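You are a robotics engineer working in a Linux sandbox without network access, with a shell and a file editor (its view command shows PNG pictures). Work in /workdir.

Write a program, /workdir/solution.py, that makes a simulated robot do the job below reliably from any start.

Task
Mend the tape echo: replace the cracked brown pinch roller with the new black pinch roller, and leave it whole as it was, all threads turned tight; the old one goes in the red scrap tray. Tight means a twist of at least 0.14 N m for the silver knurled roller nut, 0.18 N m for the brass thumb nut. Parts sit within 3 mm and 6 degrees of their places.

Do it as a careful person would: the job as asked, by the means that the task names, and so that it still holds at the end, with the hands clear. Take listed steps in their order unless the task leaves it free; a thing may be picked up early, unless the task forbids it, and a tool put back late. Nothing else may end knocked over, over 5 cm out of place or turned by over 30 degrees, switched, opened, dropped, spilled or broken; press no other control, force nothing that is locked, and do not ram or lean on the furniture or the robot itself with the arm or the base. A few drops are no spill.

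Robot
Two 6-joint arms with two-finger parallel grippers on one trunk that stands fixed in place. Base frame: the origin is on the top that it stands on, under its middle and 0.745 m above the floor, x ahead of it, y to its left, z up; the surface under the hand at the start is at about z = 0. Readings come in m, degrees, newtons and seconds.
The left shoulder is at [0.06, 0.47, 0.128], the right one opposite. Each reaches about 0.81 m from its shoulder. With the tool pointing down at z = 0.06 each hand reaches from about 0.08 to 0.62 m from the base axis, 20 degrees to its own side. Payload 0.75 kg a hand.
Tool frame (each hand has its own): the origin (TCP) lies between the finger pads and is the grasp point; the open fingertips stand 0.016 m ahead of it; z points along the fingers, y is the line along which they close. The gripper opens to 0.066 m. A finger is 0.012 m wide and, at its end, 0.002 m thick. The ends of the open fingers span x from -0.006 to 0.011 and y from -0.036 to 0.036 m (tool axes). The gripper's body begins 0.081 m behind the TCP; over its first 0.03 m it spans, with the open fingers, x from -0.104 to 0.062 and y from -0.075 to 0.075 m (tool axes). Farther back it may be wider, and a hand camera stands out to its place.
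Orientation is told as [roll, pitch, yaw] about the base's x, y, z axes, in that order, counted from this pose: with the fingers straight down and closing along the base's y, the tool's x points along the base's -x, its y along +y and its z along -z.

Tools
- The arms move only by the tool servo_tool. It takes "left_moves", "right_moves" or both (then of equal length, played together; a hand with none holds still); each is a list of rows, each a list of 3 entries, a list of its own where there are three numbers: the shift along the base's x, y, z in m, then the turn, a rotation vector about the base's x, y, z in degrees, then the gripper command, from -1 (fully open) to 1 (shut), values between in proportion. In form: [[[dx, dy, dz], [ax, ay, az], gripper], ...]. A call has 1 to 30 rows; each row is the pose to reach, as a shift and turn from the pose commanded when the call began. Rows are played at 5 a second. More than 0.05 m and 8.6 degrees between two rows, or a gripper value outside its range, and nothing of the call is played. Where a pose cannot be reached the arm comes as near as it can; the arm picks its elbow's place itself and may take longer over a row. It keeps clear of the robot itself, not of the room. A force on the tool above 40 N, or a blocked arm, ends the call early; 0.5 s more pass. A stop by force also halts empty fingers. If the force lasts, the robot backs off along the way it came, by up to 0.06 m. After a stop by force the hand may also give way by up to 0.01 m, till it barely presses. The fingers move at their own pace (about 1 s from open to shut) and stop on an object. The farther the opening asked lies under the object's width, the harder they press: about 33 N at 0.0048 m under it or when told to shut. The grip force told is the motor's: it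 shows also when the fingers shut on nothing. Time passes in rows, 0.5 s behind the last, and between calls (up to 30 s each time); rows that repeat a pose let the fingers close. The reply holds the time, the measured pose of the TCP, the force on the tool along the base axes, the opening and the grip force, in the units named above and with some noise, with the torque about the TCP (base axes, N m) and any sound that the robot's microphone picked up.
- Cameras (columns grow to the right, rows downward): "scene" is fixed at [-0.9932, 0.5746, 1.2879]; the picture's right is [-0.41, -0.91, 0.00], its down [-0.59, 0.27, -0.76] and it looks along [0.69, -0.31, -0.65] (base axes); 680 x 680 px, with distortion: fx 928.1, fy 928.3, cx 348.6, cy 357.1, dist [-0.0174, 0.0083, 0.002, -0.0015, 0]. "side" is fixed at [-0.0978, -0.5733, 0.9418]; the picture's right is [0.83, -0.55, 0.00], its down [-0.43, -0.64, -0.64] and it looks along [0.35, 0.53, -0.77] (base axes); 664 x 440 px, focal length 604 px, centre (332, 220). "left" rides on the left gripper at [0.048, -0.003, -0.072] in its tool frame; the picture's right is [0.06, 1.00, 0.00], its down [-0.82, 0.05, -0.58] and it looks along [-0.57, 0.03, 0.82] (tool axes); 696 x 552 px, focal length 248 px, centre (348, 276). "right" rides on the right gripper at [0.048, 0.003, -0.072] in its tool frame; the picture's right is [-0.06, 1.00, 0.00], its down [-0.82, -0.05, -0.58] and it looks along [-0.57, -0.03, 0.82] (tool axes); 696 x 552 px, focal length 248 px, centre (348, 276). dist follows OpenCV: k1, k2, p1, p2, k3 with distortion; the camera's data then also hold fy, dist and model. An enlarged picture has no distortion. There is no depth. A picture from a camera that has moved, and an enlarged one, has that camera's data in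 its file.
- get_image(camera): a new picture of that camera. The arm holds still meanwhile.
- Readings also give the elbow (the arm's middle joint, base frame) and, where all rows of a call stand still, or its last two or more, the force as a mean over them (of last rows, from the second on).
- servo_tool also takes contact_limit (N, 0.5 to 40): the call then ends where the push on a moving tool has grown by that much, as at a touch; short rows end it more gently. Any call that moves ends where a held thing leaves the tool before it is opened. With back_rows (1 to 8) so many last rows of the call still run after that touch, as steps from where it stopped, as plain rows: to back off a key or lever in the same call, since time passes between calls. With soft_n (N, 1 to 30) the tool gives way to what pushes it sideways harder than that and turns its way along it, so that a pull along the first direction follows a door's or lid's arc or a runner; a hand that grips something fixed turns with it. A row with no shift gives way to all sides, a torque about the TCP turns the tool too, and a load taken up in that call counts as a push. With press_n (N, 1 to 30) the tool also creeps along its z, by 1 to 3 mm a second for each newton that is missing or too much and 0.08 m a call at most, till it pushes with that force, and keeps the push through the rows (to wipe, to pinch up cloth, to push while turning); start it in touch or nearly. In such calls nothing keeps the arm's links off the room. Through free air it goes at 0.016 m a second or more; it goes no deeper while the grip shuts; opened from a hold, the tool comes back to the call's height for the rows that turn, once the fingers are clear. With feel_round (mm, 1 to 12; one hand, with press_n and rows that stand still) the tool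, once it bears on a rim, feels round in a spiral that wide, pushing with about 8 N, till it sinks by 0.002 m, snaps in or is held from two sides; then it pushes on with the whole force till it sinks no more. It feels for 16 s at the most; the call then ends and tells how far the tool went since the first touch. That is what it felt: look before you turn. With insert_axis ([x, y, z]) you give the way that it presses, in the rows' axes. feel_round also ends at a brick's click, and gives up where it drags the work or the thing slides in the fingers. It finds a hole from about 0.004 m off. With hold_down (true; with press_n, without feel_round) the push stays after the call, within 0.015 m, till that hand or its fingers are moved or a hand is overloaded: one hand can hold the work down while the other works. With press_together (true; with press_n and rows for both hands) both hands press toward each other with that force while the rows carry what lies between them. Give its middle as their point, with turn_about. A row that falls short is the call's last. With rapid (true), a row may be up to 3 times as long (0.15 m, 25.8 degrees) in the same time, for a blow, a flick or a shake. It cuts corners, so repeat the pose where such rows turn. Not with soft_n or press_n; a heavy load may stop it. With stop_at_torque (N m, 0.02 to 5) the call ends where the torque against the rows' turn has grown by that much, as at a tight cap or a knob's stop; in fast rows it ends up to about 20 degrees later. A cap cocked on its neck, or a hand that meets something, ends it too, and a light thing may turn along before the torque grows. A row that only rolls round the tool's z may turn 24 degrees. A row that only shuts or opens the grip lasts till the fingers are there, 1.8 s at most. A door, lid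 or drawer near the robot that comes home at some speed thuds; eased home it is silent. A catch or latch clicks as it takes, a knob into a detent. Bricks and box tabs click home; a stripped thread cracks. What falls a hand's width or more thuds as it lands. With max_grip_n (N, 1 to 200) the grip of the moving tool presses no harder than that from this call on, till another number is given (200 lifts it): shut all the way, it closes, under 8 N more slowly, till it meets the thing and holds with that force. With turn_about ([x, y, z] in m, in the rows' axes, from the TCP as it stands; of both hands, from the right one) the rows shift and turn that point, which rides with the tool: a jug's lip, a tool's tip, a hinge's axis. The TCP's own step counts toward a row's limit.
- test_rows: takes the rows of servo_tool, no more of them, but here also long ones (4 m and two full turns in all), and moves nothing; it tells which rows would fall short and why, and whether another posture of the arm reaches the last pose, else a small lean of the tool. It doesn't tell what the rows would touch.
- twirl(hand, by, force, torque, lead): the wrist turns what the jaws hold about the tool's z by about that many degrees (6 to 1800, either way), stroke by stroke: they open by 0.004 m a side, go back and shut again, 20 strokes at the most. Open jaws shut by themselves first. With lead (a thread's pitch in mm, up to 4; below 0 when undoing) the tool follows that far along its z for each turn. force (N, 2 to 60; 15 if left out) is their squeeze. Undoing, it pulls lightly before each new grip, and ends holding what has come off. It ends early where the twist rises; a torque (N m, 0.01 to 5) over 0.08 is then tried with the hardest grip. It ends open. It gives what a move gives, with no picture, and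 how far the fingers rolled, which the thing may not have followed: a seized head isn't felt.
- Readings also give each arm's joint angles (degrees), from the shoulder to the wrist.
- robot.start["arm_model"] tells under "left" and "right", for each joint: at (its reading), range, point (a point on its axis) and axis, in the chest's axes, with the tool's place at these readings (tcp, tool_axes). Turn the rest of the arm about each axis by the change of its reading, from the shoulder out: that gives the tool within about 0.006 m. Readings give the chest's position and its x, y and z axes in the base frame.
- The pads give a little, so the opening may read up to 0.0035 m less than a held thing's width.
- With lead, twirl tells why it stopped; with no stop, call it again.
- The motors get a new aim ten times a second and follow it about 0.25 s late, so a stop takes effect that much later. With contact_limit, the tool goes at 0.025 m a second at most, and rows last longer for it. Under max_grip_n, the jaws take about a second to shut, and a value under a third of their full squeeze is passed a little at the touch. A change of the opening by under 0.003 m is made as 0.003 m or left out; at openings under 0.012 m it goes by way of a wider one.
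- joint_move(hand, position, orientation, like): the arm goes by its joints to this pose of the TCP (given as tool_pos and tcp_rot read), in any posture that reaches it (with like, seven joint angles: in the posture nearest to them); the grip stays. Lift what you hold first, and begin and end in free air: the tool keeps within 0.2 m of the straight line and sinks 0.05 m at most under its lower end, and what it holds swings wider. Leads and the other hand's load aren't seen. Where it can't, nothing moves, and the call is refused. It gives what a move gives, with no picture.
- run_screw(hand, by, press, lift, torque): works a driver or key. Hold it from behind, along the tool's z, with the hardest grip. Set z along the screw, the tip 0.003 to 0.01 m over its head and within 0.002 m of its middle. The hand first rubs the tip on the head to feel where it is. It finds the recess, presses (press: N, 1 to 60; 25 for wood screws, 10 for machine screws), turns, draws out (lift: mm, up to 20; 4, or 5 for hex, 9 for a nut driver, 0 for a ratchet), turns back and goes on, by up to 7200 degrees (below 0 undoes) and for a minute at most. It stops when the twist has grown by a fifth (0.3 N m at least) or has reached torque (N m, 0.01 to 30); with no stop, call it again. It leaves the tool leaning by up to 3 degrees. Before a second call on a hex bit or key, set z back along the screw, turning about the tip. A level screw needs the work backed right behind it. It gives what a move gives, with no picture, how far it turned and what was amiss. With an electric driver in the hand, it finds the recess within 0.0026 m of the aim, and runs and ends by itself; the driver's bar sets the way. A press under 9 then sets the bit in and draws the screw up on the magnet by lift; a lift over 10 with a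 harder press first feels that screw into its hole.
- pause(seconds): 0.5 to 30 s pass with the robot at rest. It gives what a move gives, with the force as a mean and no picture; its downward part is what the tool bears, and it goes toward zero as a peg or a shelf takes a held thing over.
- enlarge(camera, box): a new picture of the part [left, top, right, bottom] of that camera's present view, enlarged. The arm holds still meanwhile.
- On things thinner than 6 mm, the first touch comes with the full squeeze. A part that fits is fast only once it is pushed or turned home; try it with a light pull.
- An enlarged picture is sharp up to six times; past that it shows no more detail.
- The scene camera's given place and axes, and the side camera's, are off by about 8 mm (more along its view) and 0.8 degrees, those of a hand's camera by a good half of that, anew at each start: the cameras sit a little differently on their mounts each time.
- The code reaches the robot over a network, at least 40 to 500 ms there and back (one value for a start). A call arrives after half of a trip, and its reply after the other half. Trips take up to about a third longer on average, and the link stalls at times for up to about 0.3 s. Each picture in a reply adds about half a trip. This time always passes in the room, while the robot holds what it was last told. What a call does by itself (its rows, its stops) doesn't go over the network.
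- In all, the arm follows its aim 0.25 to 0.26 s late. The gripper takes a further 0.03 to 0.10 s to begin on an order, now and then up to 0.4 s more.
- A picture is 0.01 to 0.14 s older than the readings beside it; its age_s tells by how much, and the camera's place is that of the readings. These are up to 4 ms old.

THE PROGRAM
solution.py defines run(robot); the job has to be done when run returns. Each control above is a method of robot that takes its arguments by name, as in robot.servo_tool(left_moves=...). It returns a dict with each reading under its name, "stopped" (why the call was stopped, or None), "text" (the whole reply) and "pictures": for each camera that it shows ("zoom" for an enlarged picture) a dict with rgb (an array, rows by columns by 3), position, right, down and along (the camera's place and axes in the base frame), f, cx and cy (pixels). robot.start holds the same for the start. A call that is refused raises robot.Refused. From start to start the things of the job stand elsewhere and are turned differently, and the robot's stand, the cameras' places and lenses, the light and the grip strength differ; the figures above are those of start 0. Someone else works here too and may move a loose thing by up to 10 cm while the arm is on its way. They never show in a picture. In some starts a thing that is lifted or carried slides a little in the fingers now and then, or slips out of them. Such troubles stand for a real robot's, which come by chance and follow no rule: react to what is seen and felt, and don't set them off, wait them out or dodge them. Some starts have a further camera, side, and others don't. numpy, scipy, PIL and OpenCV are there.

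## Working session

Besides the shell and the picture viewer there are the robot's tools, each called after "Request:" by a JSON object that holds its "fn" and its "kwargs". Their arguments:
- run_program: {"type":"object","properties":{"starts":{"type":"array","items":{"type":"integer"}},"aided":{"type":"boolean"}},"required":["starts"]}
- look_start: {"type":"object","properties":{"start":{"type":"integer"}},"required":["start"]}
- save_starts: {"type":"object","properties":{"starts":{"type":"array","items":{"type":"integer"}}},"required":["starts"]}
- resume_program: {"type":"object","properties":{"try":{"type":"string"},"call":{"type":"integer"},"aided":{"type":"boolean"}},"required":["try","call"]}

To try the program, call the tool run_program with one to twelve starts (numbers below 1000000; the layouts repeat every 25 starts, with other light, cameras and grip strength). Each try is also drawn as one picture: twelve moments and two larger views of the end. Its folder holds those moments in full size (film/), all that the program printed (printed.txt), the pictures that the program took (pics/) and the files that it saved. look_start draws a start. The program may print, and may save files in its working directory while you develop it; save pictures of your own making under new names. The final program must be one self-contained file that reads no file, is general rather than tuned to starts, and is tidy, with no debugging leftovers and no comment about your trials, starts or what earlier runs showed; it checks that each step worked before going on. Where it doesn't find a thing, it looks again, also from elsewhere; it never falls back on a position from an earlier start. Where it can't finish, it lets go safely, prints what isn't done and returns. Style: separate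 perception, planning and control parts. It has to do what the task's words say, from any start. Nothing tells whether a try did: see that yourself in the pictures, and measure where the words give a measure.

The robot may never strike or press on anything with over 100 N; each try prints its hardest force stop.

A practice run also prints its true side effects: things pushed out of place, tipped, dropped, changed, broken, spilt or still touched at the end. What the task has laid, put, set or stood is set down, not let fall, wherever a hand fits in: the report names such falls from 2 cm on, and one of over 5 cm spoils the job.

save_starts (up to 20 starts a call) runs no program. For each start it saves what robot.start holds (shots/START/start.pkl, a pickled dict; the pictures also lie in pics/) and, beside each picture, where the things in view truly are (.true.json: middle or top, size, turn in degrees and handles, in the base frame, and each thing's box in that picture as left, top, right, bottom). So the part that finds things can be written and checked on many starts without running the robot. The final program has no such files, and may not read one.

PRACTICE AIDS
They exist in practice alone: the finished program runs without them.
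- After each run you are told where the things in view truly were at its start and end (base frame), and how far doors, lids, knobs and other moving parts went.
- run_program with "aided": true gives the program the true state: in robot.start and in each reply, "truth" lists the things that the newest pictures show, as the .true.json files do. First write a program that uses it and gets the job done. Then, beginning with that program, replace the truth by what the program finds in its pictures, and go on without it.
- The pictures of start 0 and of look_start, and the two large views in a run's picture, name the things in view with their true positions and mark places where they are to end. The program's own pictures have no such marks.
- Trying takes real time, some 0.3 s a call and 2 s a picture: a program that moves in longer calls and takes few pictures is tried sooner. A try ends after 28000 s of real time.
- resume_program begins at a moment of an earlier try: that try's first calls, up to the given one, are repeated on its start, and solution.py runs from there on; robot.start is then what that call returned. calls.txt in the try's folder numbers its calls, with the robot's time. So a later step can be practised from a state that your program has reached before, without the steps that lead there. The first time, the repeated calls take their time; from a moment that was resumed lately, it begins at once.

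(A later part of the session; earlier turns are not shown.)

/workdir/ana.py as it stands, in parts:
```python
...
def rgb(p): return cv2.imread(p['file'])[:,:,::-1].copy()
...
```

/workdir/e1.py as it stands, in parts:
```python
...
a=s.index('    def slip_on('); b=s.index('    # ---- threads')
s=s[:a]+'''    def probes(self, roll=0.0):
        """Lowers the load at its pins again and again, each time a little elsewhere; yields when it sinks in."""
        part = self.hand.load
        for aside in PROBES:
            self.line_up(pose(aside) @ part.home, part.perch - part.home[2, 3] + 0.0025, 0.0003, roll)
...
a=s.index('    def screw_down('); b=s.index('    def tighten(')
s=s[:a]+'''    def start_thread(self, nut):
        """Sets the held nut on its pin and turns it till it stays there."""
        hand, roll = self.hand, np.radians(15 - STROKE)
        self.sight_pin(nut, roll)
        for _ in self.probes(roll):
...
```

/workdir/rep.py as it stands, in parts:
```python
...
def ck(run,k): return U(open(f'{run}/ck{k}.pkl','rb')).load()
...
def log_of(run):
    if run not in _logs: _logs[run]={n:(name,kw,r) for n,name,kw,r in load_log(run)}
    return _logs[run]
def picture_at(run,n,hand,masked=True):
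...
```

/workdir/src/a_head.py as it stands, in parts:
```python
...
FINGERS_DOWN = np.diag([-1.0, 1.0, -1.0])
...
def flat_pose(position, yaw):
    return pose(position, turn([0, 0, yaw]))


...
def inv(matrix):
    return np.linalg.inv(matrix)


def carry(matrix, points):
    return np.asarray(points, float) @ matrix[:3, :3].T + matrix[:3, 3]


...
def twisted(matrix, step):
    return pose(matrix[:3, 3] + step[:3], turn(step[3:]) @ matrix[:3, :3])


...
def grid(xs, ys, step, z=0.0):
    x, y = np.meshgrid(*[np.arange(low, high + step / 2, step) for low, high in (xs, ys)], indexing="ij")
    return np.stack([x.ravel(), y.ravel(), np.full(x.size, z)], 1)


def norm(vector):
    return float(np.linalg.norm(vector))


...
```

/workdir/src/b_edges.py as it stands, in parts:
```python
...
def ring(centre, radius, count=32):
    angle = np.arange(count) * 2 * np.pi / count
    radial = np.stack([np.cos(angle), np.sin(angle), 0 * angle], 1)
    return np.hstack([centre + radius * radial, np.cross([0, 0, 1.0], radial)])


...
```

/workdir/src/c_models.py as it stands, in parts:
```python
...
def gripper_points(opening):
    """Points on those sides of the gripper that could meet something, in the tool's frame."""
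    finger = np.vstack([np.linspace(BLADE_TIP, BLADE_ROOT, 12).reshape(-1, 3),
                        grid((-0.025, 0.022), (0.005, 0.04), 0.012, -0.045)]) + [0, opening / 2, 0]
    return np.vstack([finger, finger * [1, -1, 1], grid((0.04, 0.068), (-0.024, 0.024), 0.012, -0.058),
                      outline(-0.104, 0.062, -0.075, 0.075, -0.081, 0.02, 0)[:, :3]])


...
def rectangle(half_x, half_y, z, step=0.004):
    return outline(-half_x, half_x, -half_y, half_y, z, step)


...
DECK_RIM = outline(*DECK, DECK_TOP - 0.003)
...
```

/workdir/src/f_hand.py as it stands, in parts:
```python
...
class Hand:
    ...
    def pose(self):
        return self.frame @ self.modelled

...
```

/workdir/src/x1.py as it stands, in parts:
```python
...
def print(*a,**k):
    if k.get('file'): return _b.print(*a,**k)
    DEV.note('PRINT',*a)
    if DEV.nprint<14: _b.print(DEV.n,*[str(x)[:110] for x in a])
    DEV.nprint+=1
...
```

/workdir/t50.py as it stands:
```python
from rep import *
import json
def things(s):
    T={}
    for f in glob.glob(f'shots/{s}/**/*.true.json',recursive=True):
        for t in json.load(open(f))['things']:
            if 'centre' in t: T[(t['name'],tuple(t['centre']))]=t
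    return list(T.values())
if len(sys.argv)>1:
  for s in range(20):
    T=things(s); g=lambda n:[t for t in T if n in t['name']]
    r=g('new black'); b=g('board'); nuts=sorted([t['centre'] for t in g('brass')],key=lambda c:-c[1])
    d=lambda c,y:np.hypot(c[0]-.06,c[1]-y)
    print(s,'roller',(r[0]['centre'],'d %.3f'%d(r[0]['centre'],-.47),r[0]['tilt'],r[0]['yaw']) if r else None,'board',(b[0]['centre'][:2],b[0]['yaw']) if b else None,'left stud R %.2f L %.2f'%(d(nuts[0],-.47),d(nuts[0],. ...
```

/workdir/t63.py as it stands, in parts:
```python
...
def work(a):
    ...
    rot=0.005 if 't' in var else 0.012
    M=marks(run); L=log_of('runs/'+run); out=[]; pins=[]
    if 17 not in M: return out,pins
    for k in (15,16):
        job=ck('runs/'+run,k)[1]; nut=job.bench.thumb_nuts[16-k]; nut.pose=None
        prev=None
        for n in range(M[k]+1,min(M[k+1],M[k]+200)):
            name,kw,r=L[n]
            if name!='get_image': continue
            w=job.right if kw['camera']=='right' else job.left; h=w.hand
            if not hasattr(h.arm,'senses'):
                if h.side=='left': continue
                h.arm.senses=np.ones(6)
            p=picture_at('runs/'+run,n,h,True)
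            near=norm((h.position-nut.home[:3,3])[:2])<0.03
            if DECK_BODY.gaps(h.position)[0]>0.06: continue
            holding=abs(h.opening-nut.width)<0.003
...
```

View /workdir/v1.png

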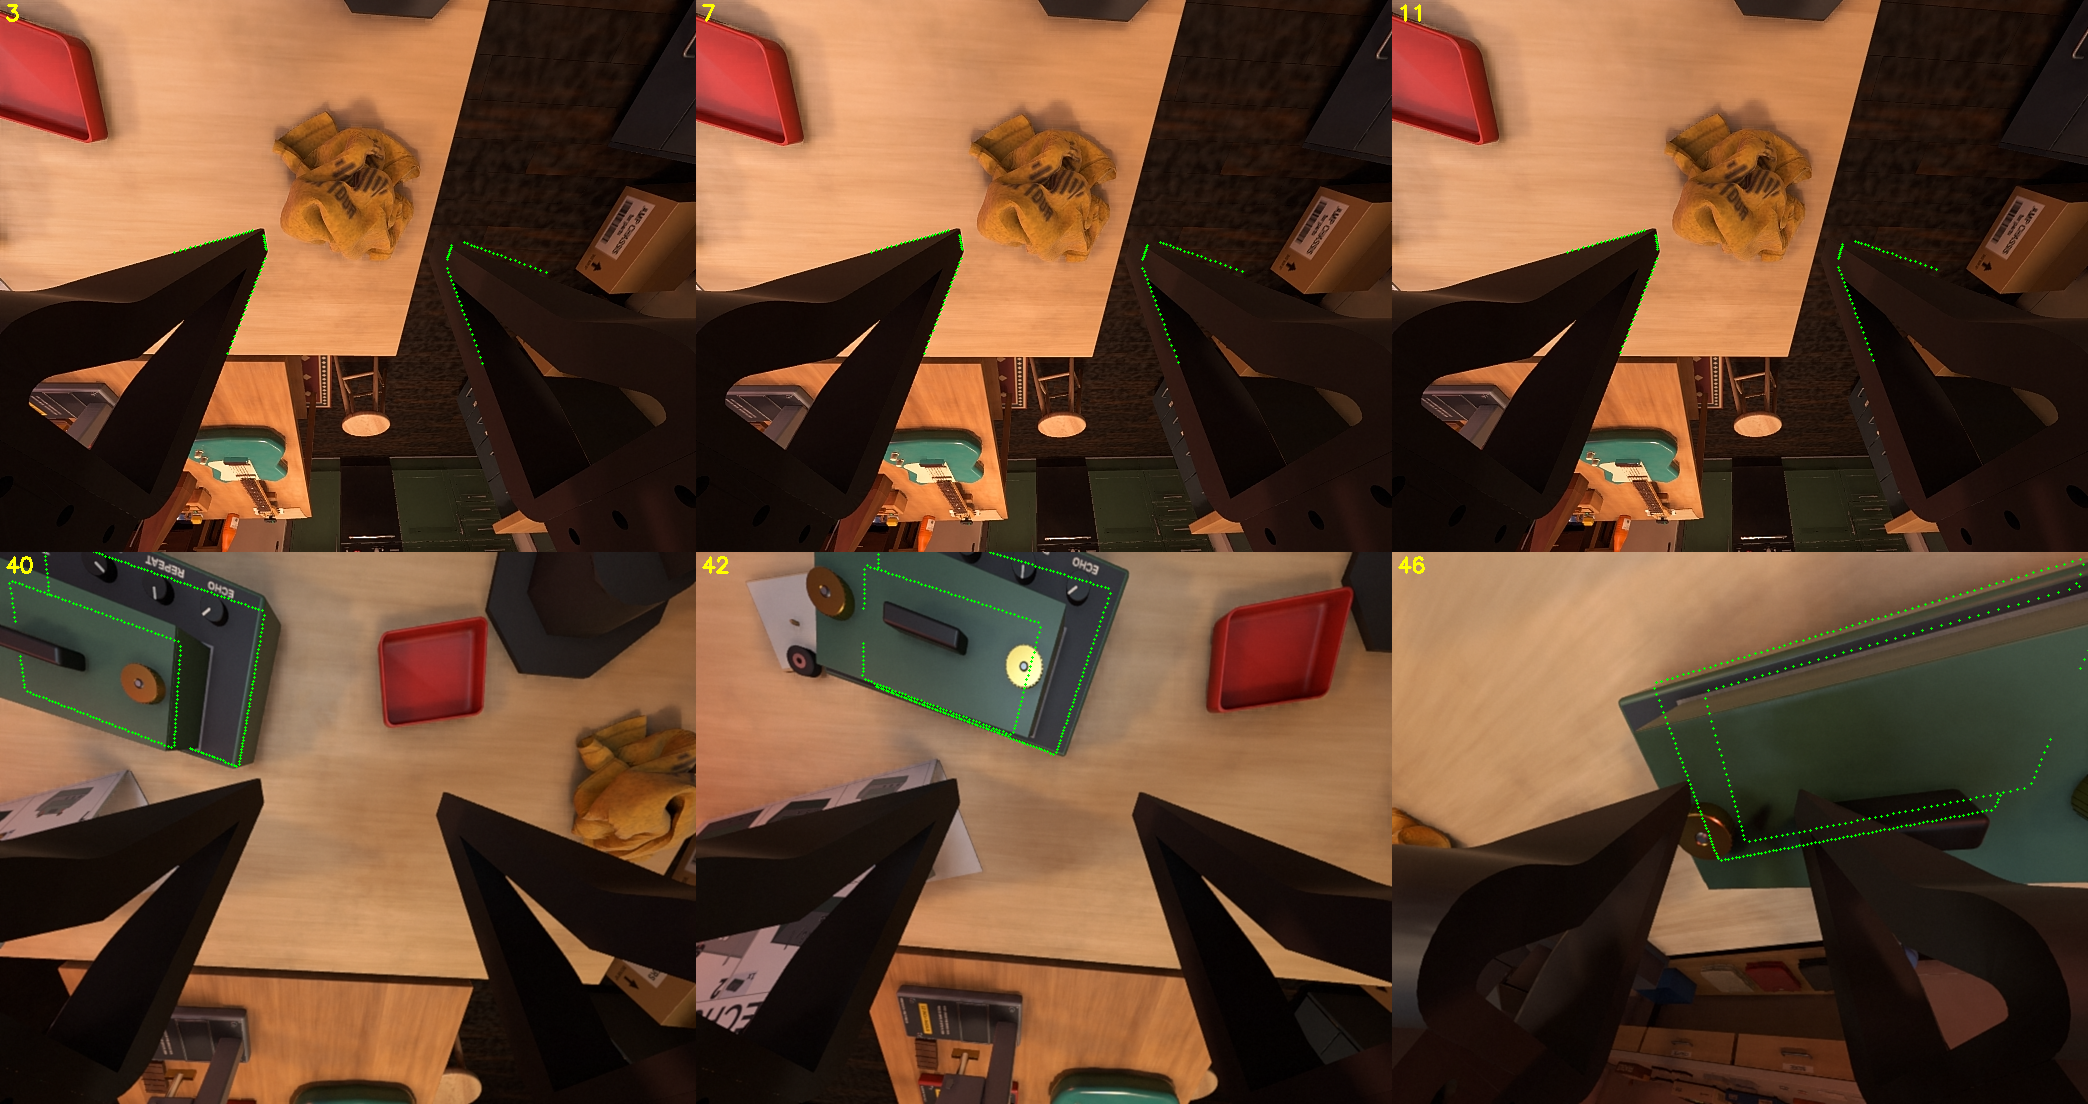

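```bash
cd /workdir && cat runs/027_start25/printed.txt | head; ls runs/027_start25/film; cat shots/0/pics/*scene*.true.json | python3 -c "
import json,sys
d=json.load(sys.stdin)
for t in (d if isinstance(d,list) else d.get('things',d)): print(str(t)[:260])
"; for s in 5 7 8 10 11 13 15 17 19 25; do grep -E "fit_in scrap tray" runs/027_start$s/trace.txt | sed -e 's/  */ /g' | cut -c1-90 | sed -e "s/^/$s: /"; done
```

```text
46 Setback: the tape echo is not where it was
864 done
00_0s.png
01_43s.png
02_103s.png
03_154s.png
04_221s.png
05_355s.png
06_489s.png
07_749s.png
08_875s.png
09_1024s.png
10_1262s.png
11_1473s.png
{'name': 'tape echo deck', 'centre': [0.181, -0.021, 0.069], 'size': [0.27, 0.17, 0.137], 'yaw': -105.0, 'tilt': 0, 'foot_top_z': [0.0, 0.137], 'box': [290, 359, 444, 463]}
{'name': 'new black pinch roller', 'centre': [0.212, -0.237, 0.017], 'size': [0.032, 0.03, 0.014], 'yaw': 105.0, 'tilt': 0, 'foot_top_z': [0.01, 0.024], 'box': [445, 371, 461, 385]}
{'name': 'green deck lid', 'centre': [0.205, -0.027, 0.109], 'size': [0.186, 0.1, 0.077], 'yaw': -105.0, 'tilt': 0, 'foot_top_z': [0.07, 0.147], 'box': [310, 347, 417, 414]}
{'name': 'brass thumb nut', 'centre': [0.224, 0.047, 0.13], 'size': [0.028, 0.027, 0.011], 'yaw': -105.0, 'tilt': 0, 'foot_top_z': [0.125, 0.136], 'box': [315, 365, 331, 379]}
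{'name': 'brass thumb nut', 'centre': [0.185, -0.1, 0.131], 'size': [0.028, 0.027, 0.011], 'yaw': -105.0, 'tilt': 0, 'foot_top_z': [0.125, 0.136], 'box': [395, 355, 410, 369]}
{'name': 'echo scrap', 'top': [0.178, 0.313, 0.004], 'size': [0.114, 0.094], 'yaw': -78.0}
{'name': 'tape echo leaflet', 'centre': [0.473, -0.26, 0.133], 'size': [0.42, 0.193, 0.265], 'yaw': -72.0, 'tilt': 0, 'foot_top_z': [0.0, 0.265], 'box': [305, 168, 496, 355]}
{'name': 'red scrap tray', 'centre': [0.178, 0.313, 0.015], 'size': [0.12, 0.1, 0.03], 'yaw': -78.0, 'tilt': 0, 'foot_top_z': [0.0, 0.03], 'box': [161, 442, 243, 510]}
{'name': 'spare part board', 'centre': [0.172, -0.24, 0.009], 'size': [0.09, 0.09, 0.018], 'yaw': -81.0, 'tilt': 0, 'foot_top_z': [0.0, 0.018], 'box': [436, 372, 495, 417]}
5: 40 88s fit_in scrap tray [0.6 -0.3 -1.8 -13.2 -10.1 6.8] m78 s0.76 d0.9
7: 44 89s fit_in scrap tray [-0.7 -5.6 -5.4 -1.6 -1.4 1.4] m98 s0.96 d0.9
7: 361 682s fit_in scrap tray [1.0 0.4 -0.2 0.6 1.1 -0.5] m62 s0.94 d0.7
8: 43 89s fit_in scrap tray [-1.4 -6.2 -4.2 0.1 -0.5 -2.3] m93 s0.91 d0.9
8: 362 643s fit_in scrap tray [0.8 -1.8 1.5 0.7 1.3 -0.1] m65 s0.96 d1.0
10: 56 105s fit_in scrap tray [0.2 -4.8 -7.3 -6.0 -1.0 4.8] m94 s0.92 d1.0
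10: 377 708s fit_in scrap tray [-2.5 1.6 -5.2 -0.3 0.4 0.2] m71 s0.93 d0.3
11: 40 86s fit_in scrap tray [-1.2 -4.7 -19.8 7.5 1.9 -1.0] m91 s0.76 d1.3
11: 331 641s fit_in scrap tray [3.1 -0.4 -0.9 0.5 0.3 1.2] m60 s0.90 d0.4
13: 40 85s fit_in scrap tray [2.8 2.0 1.7 -0.1 -0.3 -0.3] m91 s0.77 d1.3
13: 334 618s fit_in scrap tray [-6.5 0.5 -0.0 0.4 0.9 0.0] m59 s0.95 d0.7
15: 40 96s fit_in scrap tray [2.4 -2.2 -6.5 1.9 0.8 -3.7] m97 s0.95 d0.8
15: 343 722s fit_in scrap tray [1.7 -1.5 -1.7 2.6 -1.1 0.1] m61 s0.94 d0.5
17: 40 89s fit_in scrap tray [2.1 3.5 -4.2 -0.1 -0.4 3.5] m96 s0.94 d0.9
17: 316 693s fit_in scrap tray [-1.8 1.2 0.9 2.7 -0.4 -0.0] m69 s0.96 d0.4
19: 42 89s fit_in scrap tray [5.2 -0.3 -7.0 0.3 0.2 -4.9] m96 s0.94 d0.8
19: 362 651s fit_in scrap tray [-1.9 -0.7 0.5 3.0 -0.1 0.2] m66 s0.93 d0.4
25: 40 86s fit_in scrap tray [-0.9 -6.9 3.9 10.8 -2.9 -4.3] m89 s0.87 d1.0
25: 374 701s fit_in scrap tray [-3.2 0.5 1.5 -1.2 -2.8 0.2] m62 s0.87 d0.4
```

View /workdir/runs/027_start25/film.png

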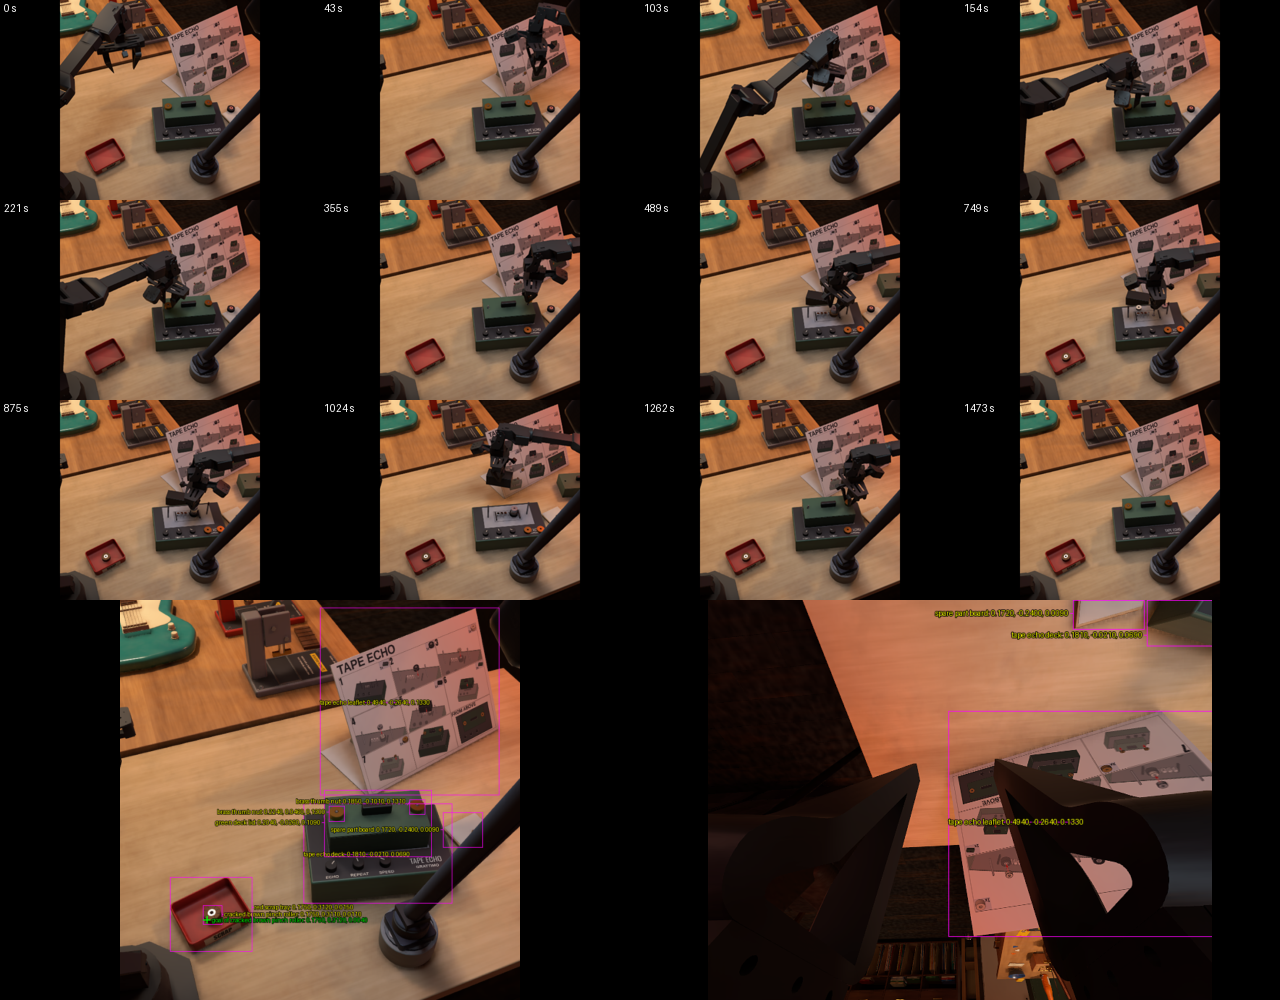

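```bash
cd /workdir && python3 - <<'E'
import cv2,glob,numpy as np
fs=sorted(glob.glob('runs/027_start25/film/*.png'))
ims=[cv2.imread(f) for f in fs]; print(ims[0].shape)
H,W=ims[0].shape[:2]
out=[cv2.resize(im[0:int(.45*H),int(.5*W):],None,fx=1.3,fy=1.3) for im in ims]
for o,f in zip(out,fs): cv2.putText(o,f.split('/')[-1],(5,20),0,.6,(0,255,255),2)
cv2.imwrite('v1.png',np.vstack([np.hstack(out[i:i+4]) for i in range(0,12,4)]))
E
grep -E "=====|>put|travel" runs/027_start25/trace.txt | awk '$2+0>340 && $2+0<500' | cut -c1-110; python3 t50.py 1 | cut -c1-200
```

```text
(400, 640, 3)
166 353s  >put (-85.0 -110.0 70.0 y-0 l0.0)
169 364s   travel 3 (-85.4 -110.6 108.5 y73 l0.7) miss 1.8
180 376s  ===== 5 take off the lid
182 382s   travel 2 (16.9 0.0 192.6 y-0 l14.0) miss 0.8
195 400s  >put (184.5 -371.7 0.0 y-0 l0.0)
197 408s   travel 2 (189.4 -372.0 95.2 y-0 l14.0) miss 2.6
210 424s  ===== 6 take off the head cover
212 430s   travel 2 (0.0 0.0 162.0 y90 l0.0) miss 1.8
224 446s  >put (136.7 12.1 0.0 y-20 l0.0)
226 452s   travel 2 (136.8 12.5 62.7 y70 l0.8) miss 1.7
242 473s  ===== 7 take off the silver roller nut
244 480s    travel 2 (0.0 -24.0 166.0 y-60 l0.0) miss 2.2
0 roller ([0.212, -0.237, 0.017], 'd 0.278', 0, 105.0) board ([0.172, -0.24], -81.0) left stud R 0.54 L 0.45
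1 roller ([0.253, -0.448, 0.017], 'd 0.194', 0, -53.0) board ([0.232, -0.421], -105.0) left stud R 0.48 L 0.57
2 roller ([0.295, -0.347, 0.012], 'd 0.265', 23, 110.0) board ([0.245, -0.4], -90.0) left stud R 0.43 L 0.54
3 roller ([0.196, -0.452, 0.014], 'd 0.137', 32, 72.0) board ([0.242, -0.405], -85.0) left stud R 0.43 L 0.64
4 roller ([0.196, -0.458, 0.014], 'd 0.137', 33, -8.0) board ([0.224, -0.414], -103.0) left stud R 0.42 L 0.60
5 roller ([0.259, -0.389, 0.017], 'd 0.215', 0, -48.0) board ([0.244, -0.351], -116.0) left stud R 0.48 L 0.54
6 roller ([0.21, -0.451, 0.015], 'd 0.151', 36, 107.0) board ([0.244, -0.403], -92.0) left stud R 0.40 L 0.58
7 roller ([0.296, -0.352, 0.013], 'd 0.264', 27, 121.0) board ([0.245, -0.4], -90.0) left stud R 0.44 L 0.58
8 roller ([0.196, -0.348, 0.013], 'd 0.183', 24, 43.0) board ([0.248, -0.392], -91.0) left stud R 0.44 L 0.54
9 roller ([0.217, -0.332, 0.017], 'd 0.209', 0, -130.0) board ([0.189, -0.308], -73.0) left stud R 0.50 L 0.49
10 roller ([0.243, -0.5, 0.015], 'd 0.185', 35, 119.0) board ([0.245, -0.449], -75.0) left stud R 0.44 L 0.70
11 roller ([0.254, -0.443, 0.017], 'd 0.196', 0, -172.0) board ([0.231, -0.407], -101.0) left stud R 0.43 L 0.61
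12 roller ([0.228, -0.376, 0.014], 'd 0.193', 32, 113.0) board ([0.26, -0.328], -65.0) left stud R 0.52 L 0.50
13 roller ([0.231, -0.439, 0.017], 'd 0.174', 0, -3.0) board ([0.239, -0.41], -86.0) left stud R 0.45 L 0.60
14 roller ([0.21, -0.42, 0.017], 'd 0.158', 0, 159.0) board ([0.246, -0.414], -99.0) left stud R 0.46 L 0.61
15 roller ([0.24, -0.305, 0.017], 'd 0.244', 0, 38.0) board ([0.196, -0.324], -100.0) left stud R 0.51 L 0.50
16 roller ([0.293, -0.279, 0.015], 'd 0.301', 37, 43.0) board ([0.245, -0.3], -90.0) left stud R 0.50 L 0.52
17 roller ([0.291, -0.396, 0.013], 'd 0.243', 24, 93.0) board ([0.236, -0.387], -84.0) left stud R 0.40 L 0.58
18 roller ([0.19, -0.421, 0.017], 'd 0.139', 0, -145.0) board ([0.231, -0.403], -88.0) left stud R 0.39 L 0.58
19 roller ([0.222, -0.323, 0.014], 'd 0.219', 31, 50.0) board ([0.243, -0.368], -66.0) left stud R 0.51 L 0.53
```

View /workdir/v1.png

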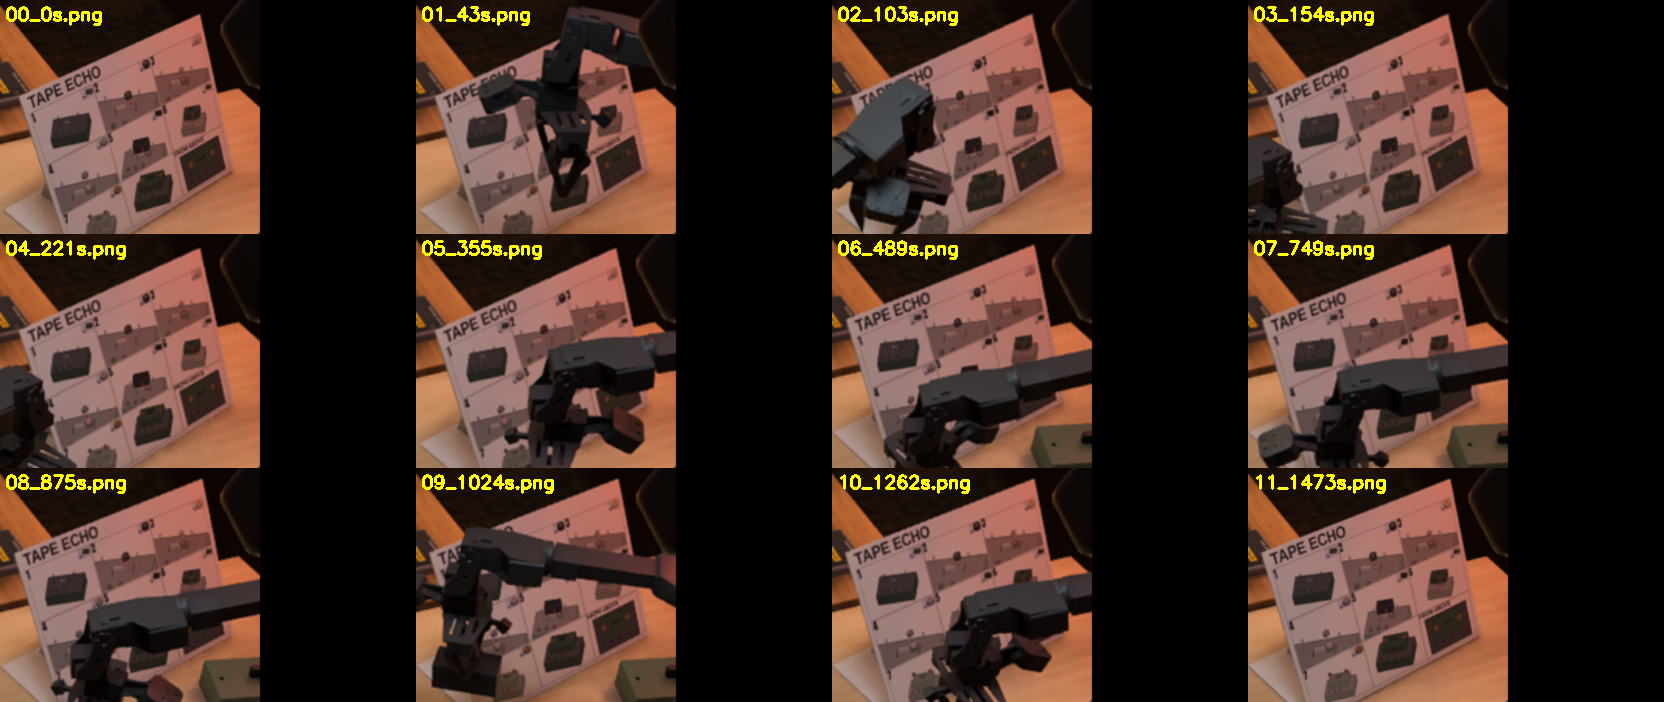

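```bash
cd /workdir && cat > t64.py <<'E'
from rep import *
import json,glob,re
def truth(s):
    d=json.load(open(glob.glob('shots/%d/pics/*scene*.true.json'%(s%25))[0]))
    return {t['name']:t for t in (d if isinstance(d,list) else d['things'])}
def panel_dist(t,P):
    c=np.array(t['centre']); y=np.radians(t['yaw']); u=np.array([np.cos(y),np.sin(y),0]); b=np.array([-u[1],u[0],0])
    if b[0]<0: b=-b
    foot=c*[1,1,0]-b*t['size'][1]/2; v=b*0.134+[0,0,.265]; L=norm(v); v/=L
    d=P-foot; a=np.clip(d@u,-.21,.21); h=np.clip(d@v,0,L)
    return np.linalg.norm(d-a[...,None]*u-h[...,None]*v,axis=-1)
if __name__=='rep' and len(sys.argv)>1:
  for run in sys.argv[1:]:
    s=int(run.split('start')[1]); T=truth(s); lf=T.get('tape echo leaflet')
    if not lf: print(run,'no leaflet'); continue
    L=log_of(run); M={int(m[2]):int(m[1]) for m in re.finditer(r'^(\d+) \S+ +===== (\d+)',open(run+'/trace.txt').read(),re.M)}
    G=np.vstack([gripper_points(0.05),grid((0.04,0.09),(-.025,.025),.0125,-0.09),ring((0,0,-.15),.04,12)[:,:3],ring((0,0,-.2),.04,12)[:,:3]])
    last={}; best={}
    for n in sorted(L):
        name,kw,r=L[n]
        for side in ('left','right'):
            if side+'_tool_pos' not in r: continue
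            R=Rotation.from_euler('xyz',r[side+'_tcp_rot'],degrees=True).as_matrix()@FINGERS_DOWN; P=pose(r[side+'_tool_pos'],R)
            ps=[P]+[twisted(last[side],np.r_[row[0],np.radians(row[1])]) for row in kw.get(side+'_moves',[])]
            last[side]=P
            d=min(panel_dist(lf,carry(p,G)).min() for p in ps)
            k=max([k for k in M if M[k]<n],default=0)
            if d<best.get(k,(9,))[0]: best[k]=(d,n)
    print(run[5:],lf['centre'][:2],lf['yaw'],'deck',T['tape echo deck']['centre'][:2],' '.join('%d:%.0f@%d'%(k,1e3*d,n) for k,(d,n) in best.items() if d<0.04))
E
python3 t64.py runs/027_start* runs/023_start* runs/021_start*; python3 - <<'E'
import sys; sys.argv=sys.argv[:1]
exec(open('t64.py').read())
for s in range(20):
    T=truth(s); lf=T.get('tape echo leaflet'); d=T['tape echo deck']
    if not lf: print(s,'none'); continue
    D=flat_pose(np.array(T['green deck lid']['centre'])*[1,1,0],np.radians(d['yaw']+90))
    print(s,lf['centre'][:2],lf['yaw'],'dist to spindle/studs at z .24:',np.round(panel_dist(lf,carry(D,[(0,-.024,.2),(0,.076,.23),(0,-.076,.23),(.061,-.135,0.0),(.061,.135,0)]))*1e3))
E
```

```text
0 [0.473, -0.26] -72.0 dist to spindle/studs at z .24: [194. 214. 220. 109. 178.]
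1 [0.593, -0.345] -93.0 dist to spindle/studs at z .24: [272. 313. 276. 120. 228.]
2 [0.512, -0.323] -83.0 dist to spindle/studs at z .24: [225. 297. 216.  44. 248.]
3 [0.574, -0.387] -102.0 dist to spindle/studs at z .24: [299. 297. 321. 193. 152.]
4 [0.573, -0.382] -88.0 dist to spindle/studs at z .24: [229. 305. 217.  44. 257.]
5 [0.523, -0.36] -83.0 dist to spindle/studs at z .24: [226. 268. 239.  99. 211.]
6 [0.539, -0.385] -93.0 dist to spindle/studs at z .24: [283. 342. 276. 113. 272.]
7 [0.542, -0.341] -91.0 dist to spindle/studs at z .24: [218. 291. 203.  27. 236.]
8 [0.573, -0.33] -92.0 dist to spindle/studs at z .24: [312. 367. 306. 146. 293.]
9 [0.469, -0.303] -83.0 dist to spindle/studs at z .24: [188. 248. 192.  30. 207.]
10 [0.571, -0.393] -89.0 dist to spindle/studs at z .24: [209. 193. 239. 116.  65.]
11 [0.587, -0.411] -100.0 dist to spindle/studs at z .24: [274. 339. 262.  94. 274.]
12 [0.528, -0.374] -78.0 dist to spindle/studs at z .24: [250. 290. 261. 131. 247.]
13 [0.49, -0.378] -89.0 dist to spindle/studs at z .24: [196. 207. 220.  84. 130.]
14 [0.592, -0.346] -89.0 dist to spindle/studs at z .24: [233. 273. 235.  73. 187.]
15 none
16 [0.546, -0.34] -96.0 dist to spindle/studs at z .24: [312. 315. 336. 216. 196.]
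17 [0.517, -0.305] -83.0 dist to spindle/studs at z .24: [261. 271. 278. 139. 150.]
18 [0.553, -0.421] -101.0 dist to spindle/studs at z .24: [334. 401. 320. 159. 338.]
19 [0.527, -0.392] -77.0 dist to spindle/studs at z .24: [199. 262. 198.  48. 255.]
```

```bash
cd /workdir && sed -i "s/^if __name__=='rep' and len/if len/" t64.py && python3 t64.py runs/027_start* runs/023_start* runs/021_start*
```

```text
027_start10 [0.571, -0.393] -89.0 deck [0.324, -0.22] 8:38@322 12:33@558
027_start11 [0.587, -0.411] -100.0 deck [0.288, -0.176] 13:31@500
027_start13 [0.49, -0.378] -89.0 deck [0.253, -0.157] 
runs/027_start15 no leaflet
027_start17 [0.517, -0.305] -83.0 deck [0.188, -0.173] 6:35@199 10:12@337 13:36@490
027_start19 [0.527, -0.392] -77.0 deck [0.258, -0.091] 8:19@314 11:21@450
027_start25 [0.473, -0.26] -72.0 deck [0.181, -0.021] 6:0@236 7:2@243 13:0@569
027_start5 [0.523, -0.36] -83.0 deck [0.227, -0.108] 5:25@188
027_start7 [0.542, -0.341] -91.0 deck [0.272, -0.15] 8:34@314 10:38@384 11:31@442
027_start8 [0.573, -0.33] -92.0 deck [0.203, -0.131] 5:36@201 14:36@634
023_start0 [0.473, -0.26] -72.0 deck [0.181, -0.021] 
023_start1 [0.593, -0.345] -93.0 deck [0.275, -0.13] 
023_start12 [0.528, -0.374] -78.0 deck [0.21, -0.06] 6:9@238 13:12@542
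023_start16 [0.546, -0.34] -96.0 deck [0.209, -0.078] 10:1@406
023_start2 [0.512, -0.323] -83.0 deck [0.206, -0.133] 10:16@407
023_start4 [0.573, -0.382] -88.0 deck [0.28, -0.169] 5:34@199 12:39@511 14:40@639
021_start0 [0.473, -0.26] -72.0 deck [0.181, -0.021] 
021_start14 [0.592, -0.346] -89.0 deck [0.304, -0.167] 
021_start18 [0.553, -0.421] -101.0 deck [0.189, -0.179] 13:36@558
021_start3 [0.574, -0.387] -102.0 deck [0.26, -0.183] 5:36@219 14:35@675
021_start4 [0.573, -0.382] -88.0 deck [0.28, -0.169] 5:34@284
021_start9 [0.469, -0.303] -83.0 deck [0.208, -0.075] 5:33@199 7:10@289 12:10@446 14:32@604
```

```bash
cd /workdir && cat > t62.py <<'E'
from rep import *
ims=[]
for s in (25,19,15,10):
    run='runs/027_start%d'%s
    n1,job=ck(run,1); n2=ck(run,2)[0]; h=job.right.hand; L=log_of(run)
    for n in [n for n in range(n1,n2) if L[n][0]=='get_image'][:3]:
        p=picture_at(run,n,h,False)
        im=p.rgb[:,:,::-1].copy()
        cv2.putText(im,'%d %d'%(s,n),(5,20),0,.7,(0,255,255),2); ims.append(cv2.resize(im,None,fx=.75,fy=.75,interpolation=cv2.INTER_AREA))
cv2.imwrite('v1.png',np.vstack([np.hstack(ims[i:i+3]) for i in range(0,len(ims),3)]))
E
python3 t62.py; python3 - <<'E'
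import json,glob
for s in range(20):
    for f in glob.glob('/workdir/shots/%d/pics/*.true.json'%s):
        d=json.load(open(f)); 
        for t in (d if isinstance(d,list) else d['things']):
            if 'leaflet' in t['name'] and ('scene' in f or s==15): print(s,t['size'],t['tilt'],t['centre'],end='; ')
E
```

```text
0 [0.42, 0.193, 0.265] 0 [0.473, -0.26, 0.133]; 1 [0.42, 0.193, 0.265] 0 [0.593, -0.345, 0.133]; 2 [0.42, 0.193, 0.265] 0 [0.512, -0.323, 0.133]; 3 [0.42, 0.193, 0.265] 0 [0.574, -0.387, 0.133]; 4 [0.42, 0.193, 0.265] 0 [0.573, -0.382, 0.133]; 5 [0.42, 0.193, 0.265] 0 [0.523, -0.36, 0.133]; 6 [0.42, 0.193, 0.265] 0 [0.539, -0.385, 0.133]; 7 [0.42, 0.193, 0.265] 0 [0.542, -0.341, 0.133]; 8 [0.42, 0.193, 0.265] 0 [0.573, -0.33, 0.133]; 9 [0.42, 0.193, 0.265] 0 [0.469, -0.303, 0.133]; 10 [0.42, 0.193, 0.265] 0 [0.571, -0.393, 0.133]; 11 [0.42, 0.193, 0.265] 0 [0.587, -0.411, 0.133]; 12 [0.42, 0.193, 0.265] 0 [0.528, -0.374, 0.133]; 13 [0.42, 0.193, 0.265] 0 [0.49, -0.378, 0.133]; 14 [0.42, 0.193, 0.265] 0 [0.592, -0.346, 0.133]; 16 [0.42, 0.193, 0.265] 0 [0.546, -0.34, 0.133]; 17 [0.42, 0.193, 0.265] 0 [0.517, -0.305, 0.133]; 18 [0.42, 0.193, 0.265] 0 [0.553, -0.421, 0.133]; 19 [0.42, 0.193, 0.265] 0 [0.527, -0.392, 0.133]; 
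```

View /workdir/v1.png

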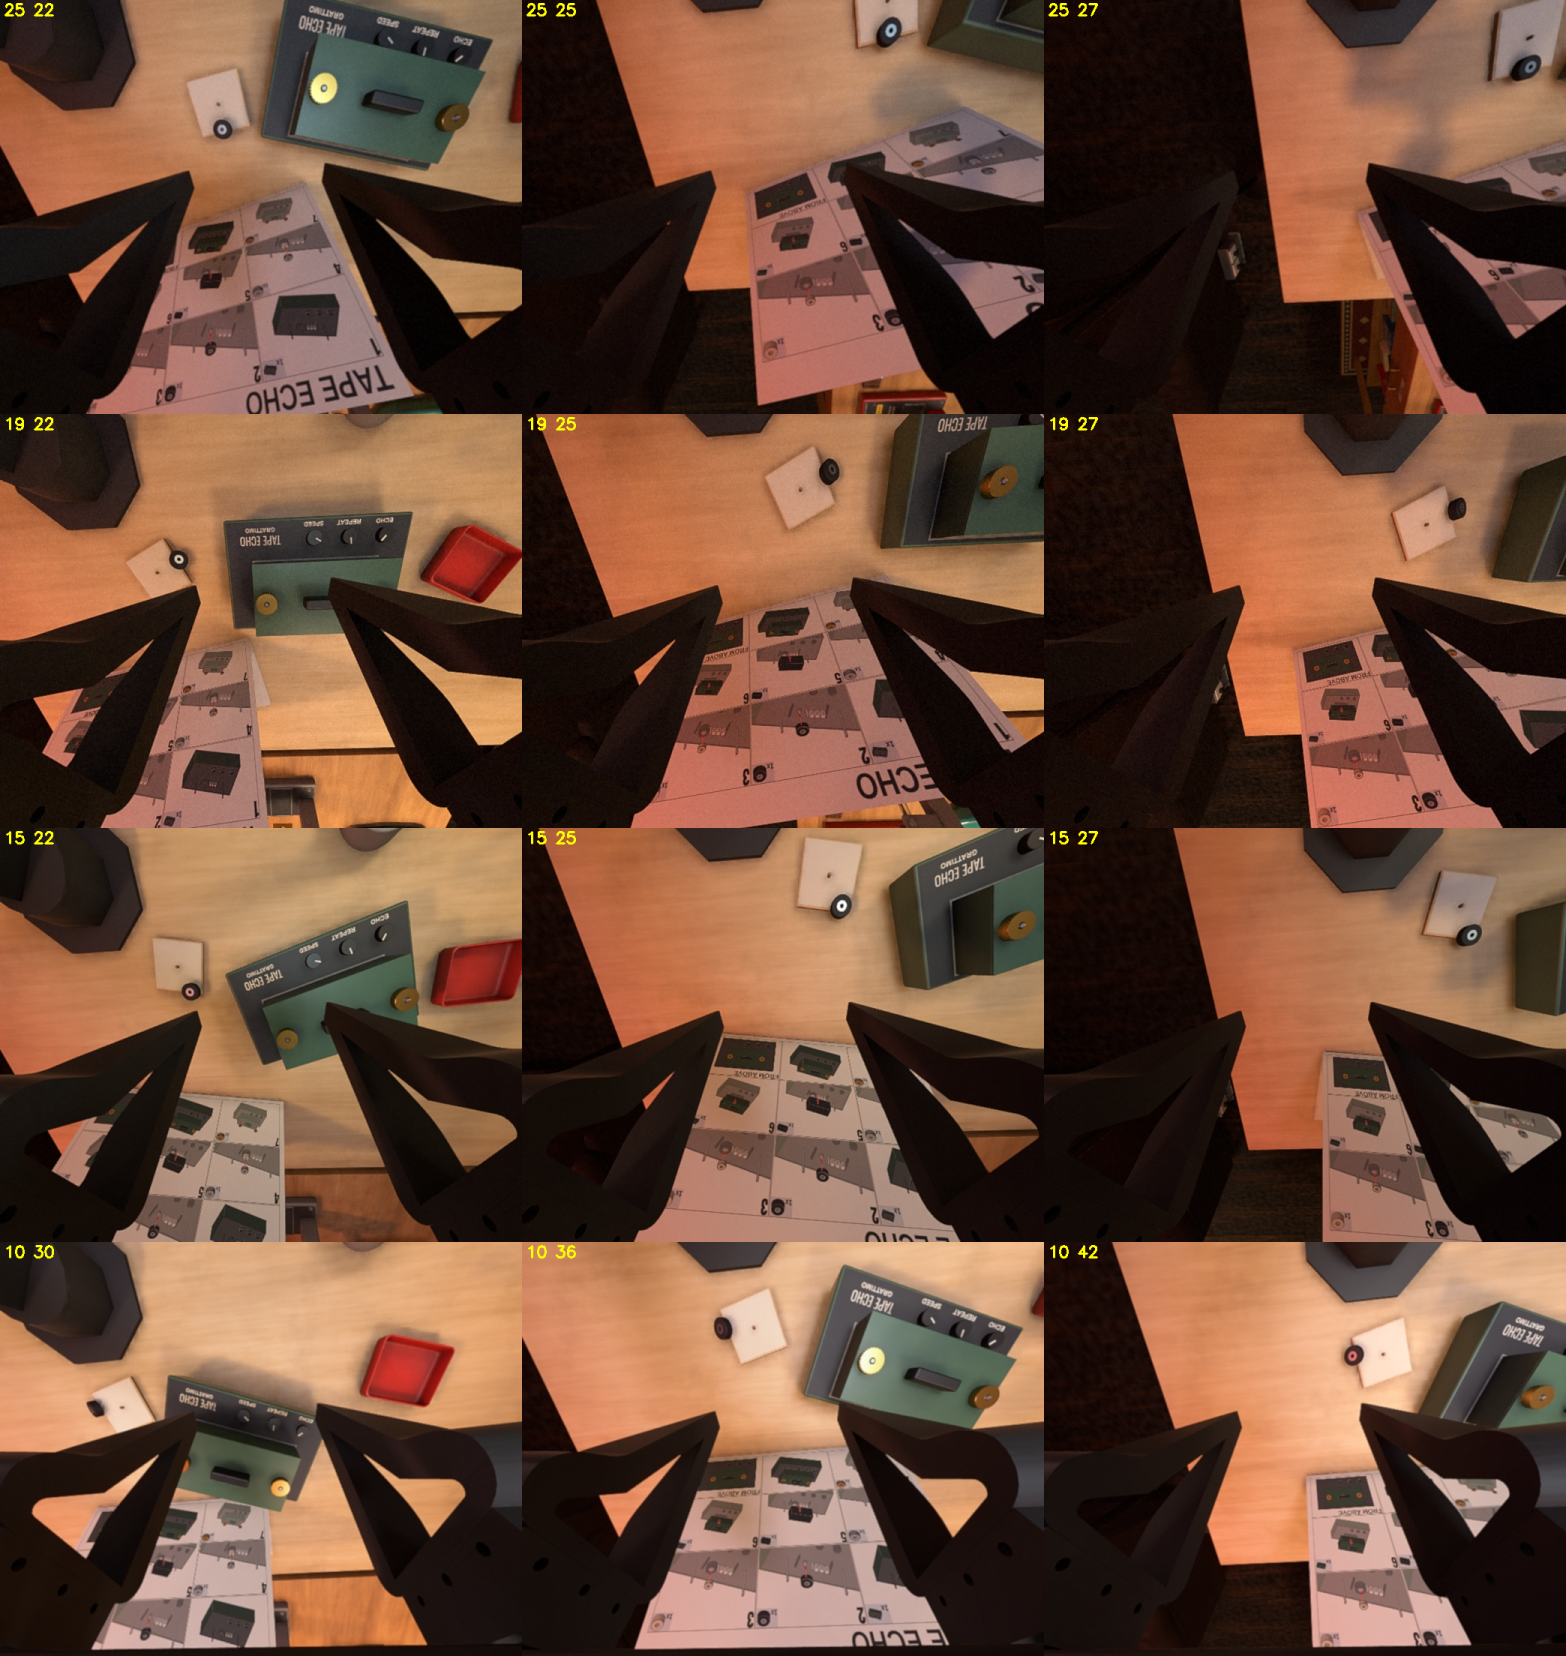

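```bash
cd /workdir && cat > t62.py <<'E'
import sys; sys.argv=sys.argv[:1]
exec(open('t64.py').read())
ims=[]
for s in (25,19,17,10,5,7,8,11):
    run='runs/027_start%d'%s
    job=ck(run,2)[1]; tm=job.bench.table; h=job.right.hand
    im=cv2.cvtColor((np.clip(tm.room/0.03,0,1)*155+100*(tm.room>0)).astype(np.uint8),cv2.COLOR_GRAY2BGR)
    T=truth(s); t=T['tape echo leaflet']; D=flat_pose(np.array(T['green deck lid']['centre'])*[1,1,0],np.radians(T['tape echo deck']['yaw']+90))
    Lf=inv(D)@flat_pose(np.array(t['centre'])*[1,1,0],np.radians(t['yaw']+90))
    for P in (carry(Lf,rectangle(.0965,.21,0,0.01)[:,:3]),DECK_RIM[:,:3]):
        for q in (P[:,:2]+.8)/.004: im[int(round(q[0])),int(round(q[1]))]=(0,0,255)
    ims.append(cv2.resize(im[110:330,10:290],None,fx=1.8,fy=1.8,interpolation=cv2.INTER_NEAREST))
cv2.imwrite('v1.png',np.vstack([np.hstack(ims[i:i+4]) for i in range(0,len(ims),4)]))
E
python3 t62.py
```

```text
(no output)
```

View /workdir/v1.png

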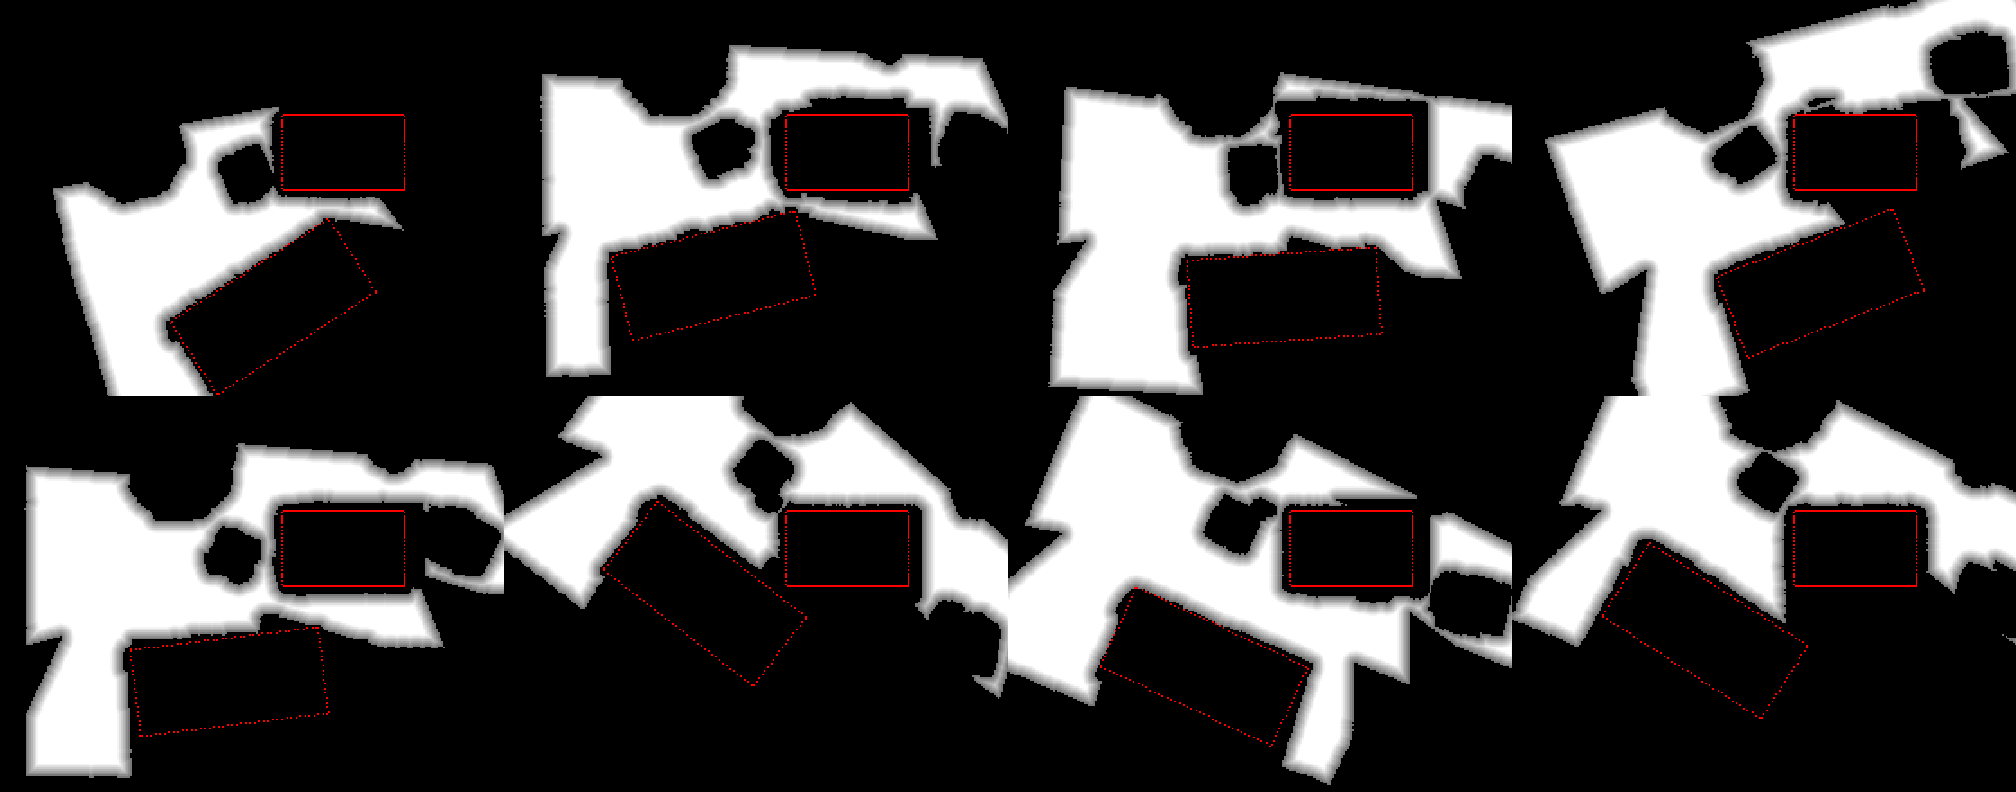

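```bash
cd /workdir && cp solution.py old/solution_027_dev.py && sed -n 460,466p runs/027_start10/calls.txt | cut -c1-150; cat > solution.py <<'E'
def show(tag, r):
    print(tag, r['clock'], r['right_tool_pos'], r['right_ft_force'], r.get('right_mean force'), r['right_gripper_width'], r['right_grasp_force'], r['stopped'])
def run(robot):
    show('start', robot.start)
    show('open', robot.servo_tool(right_moves=[[[0, 0, 0], [0, 0, 0], -0.039393939393939315]]))
E
```

```text
460 832.5 s servo_tool
461 834.2 s servo_tool
462 835.8 s servo_tool
463 836.5 s servo_tool
464 838.6 s servo_tool
465 839.6 s joint_move
466 841.0 s servo_tool
```

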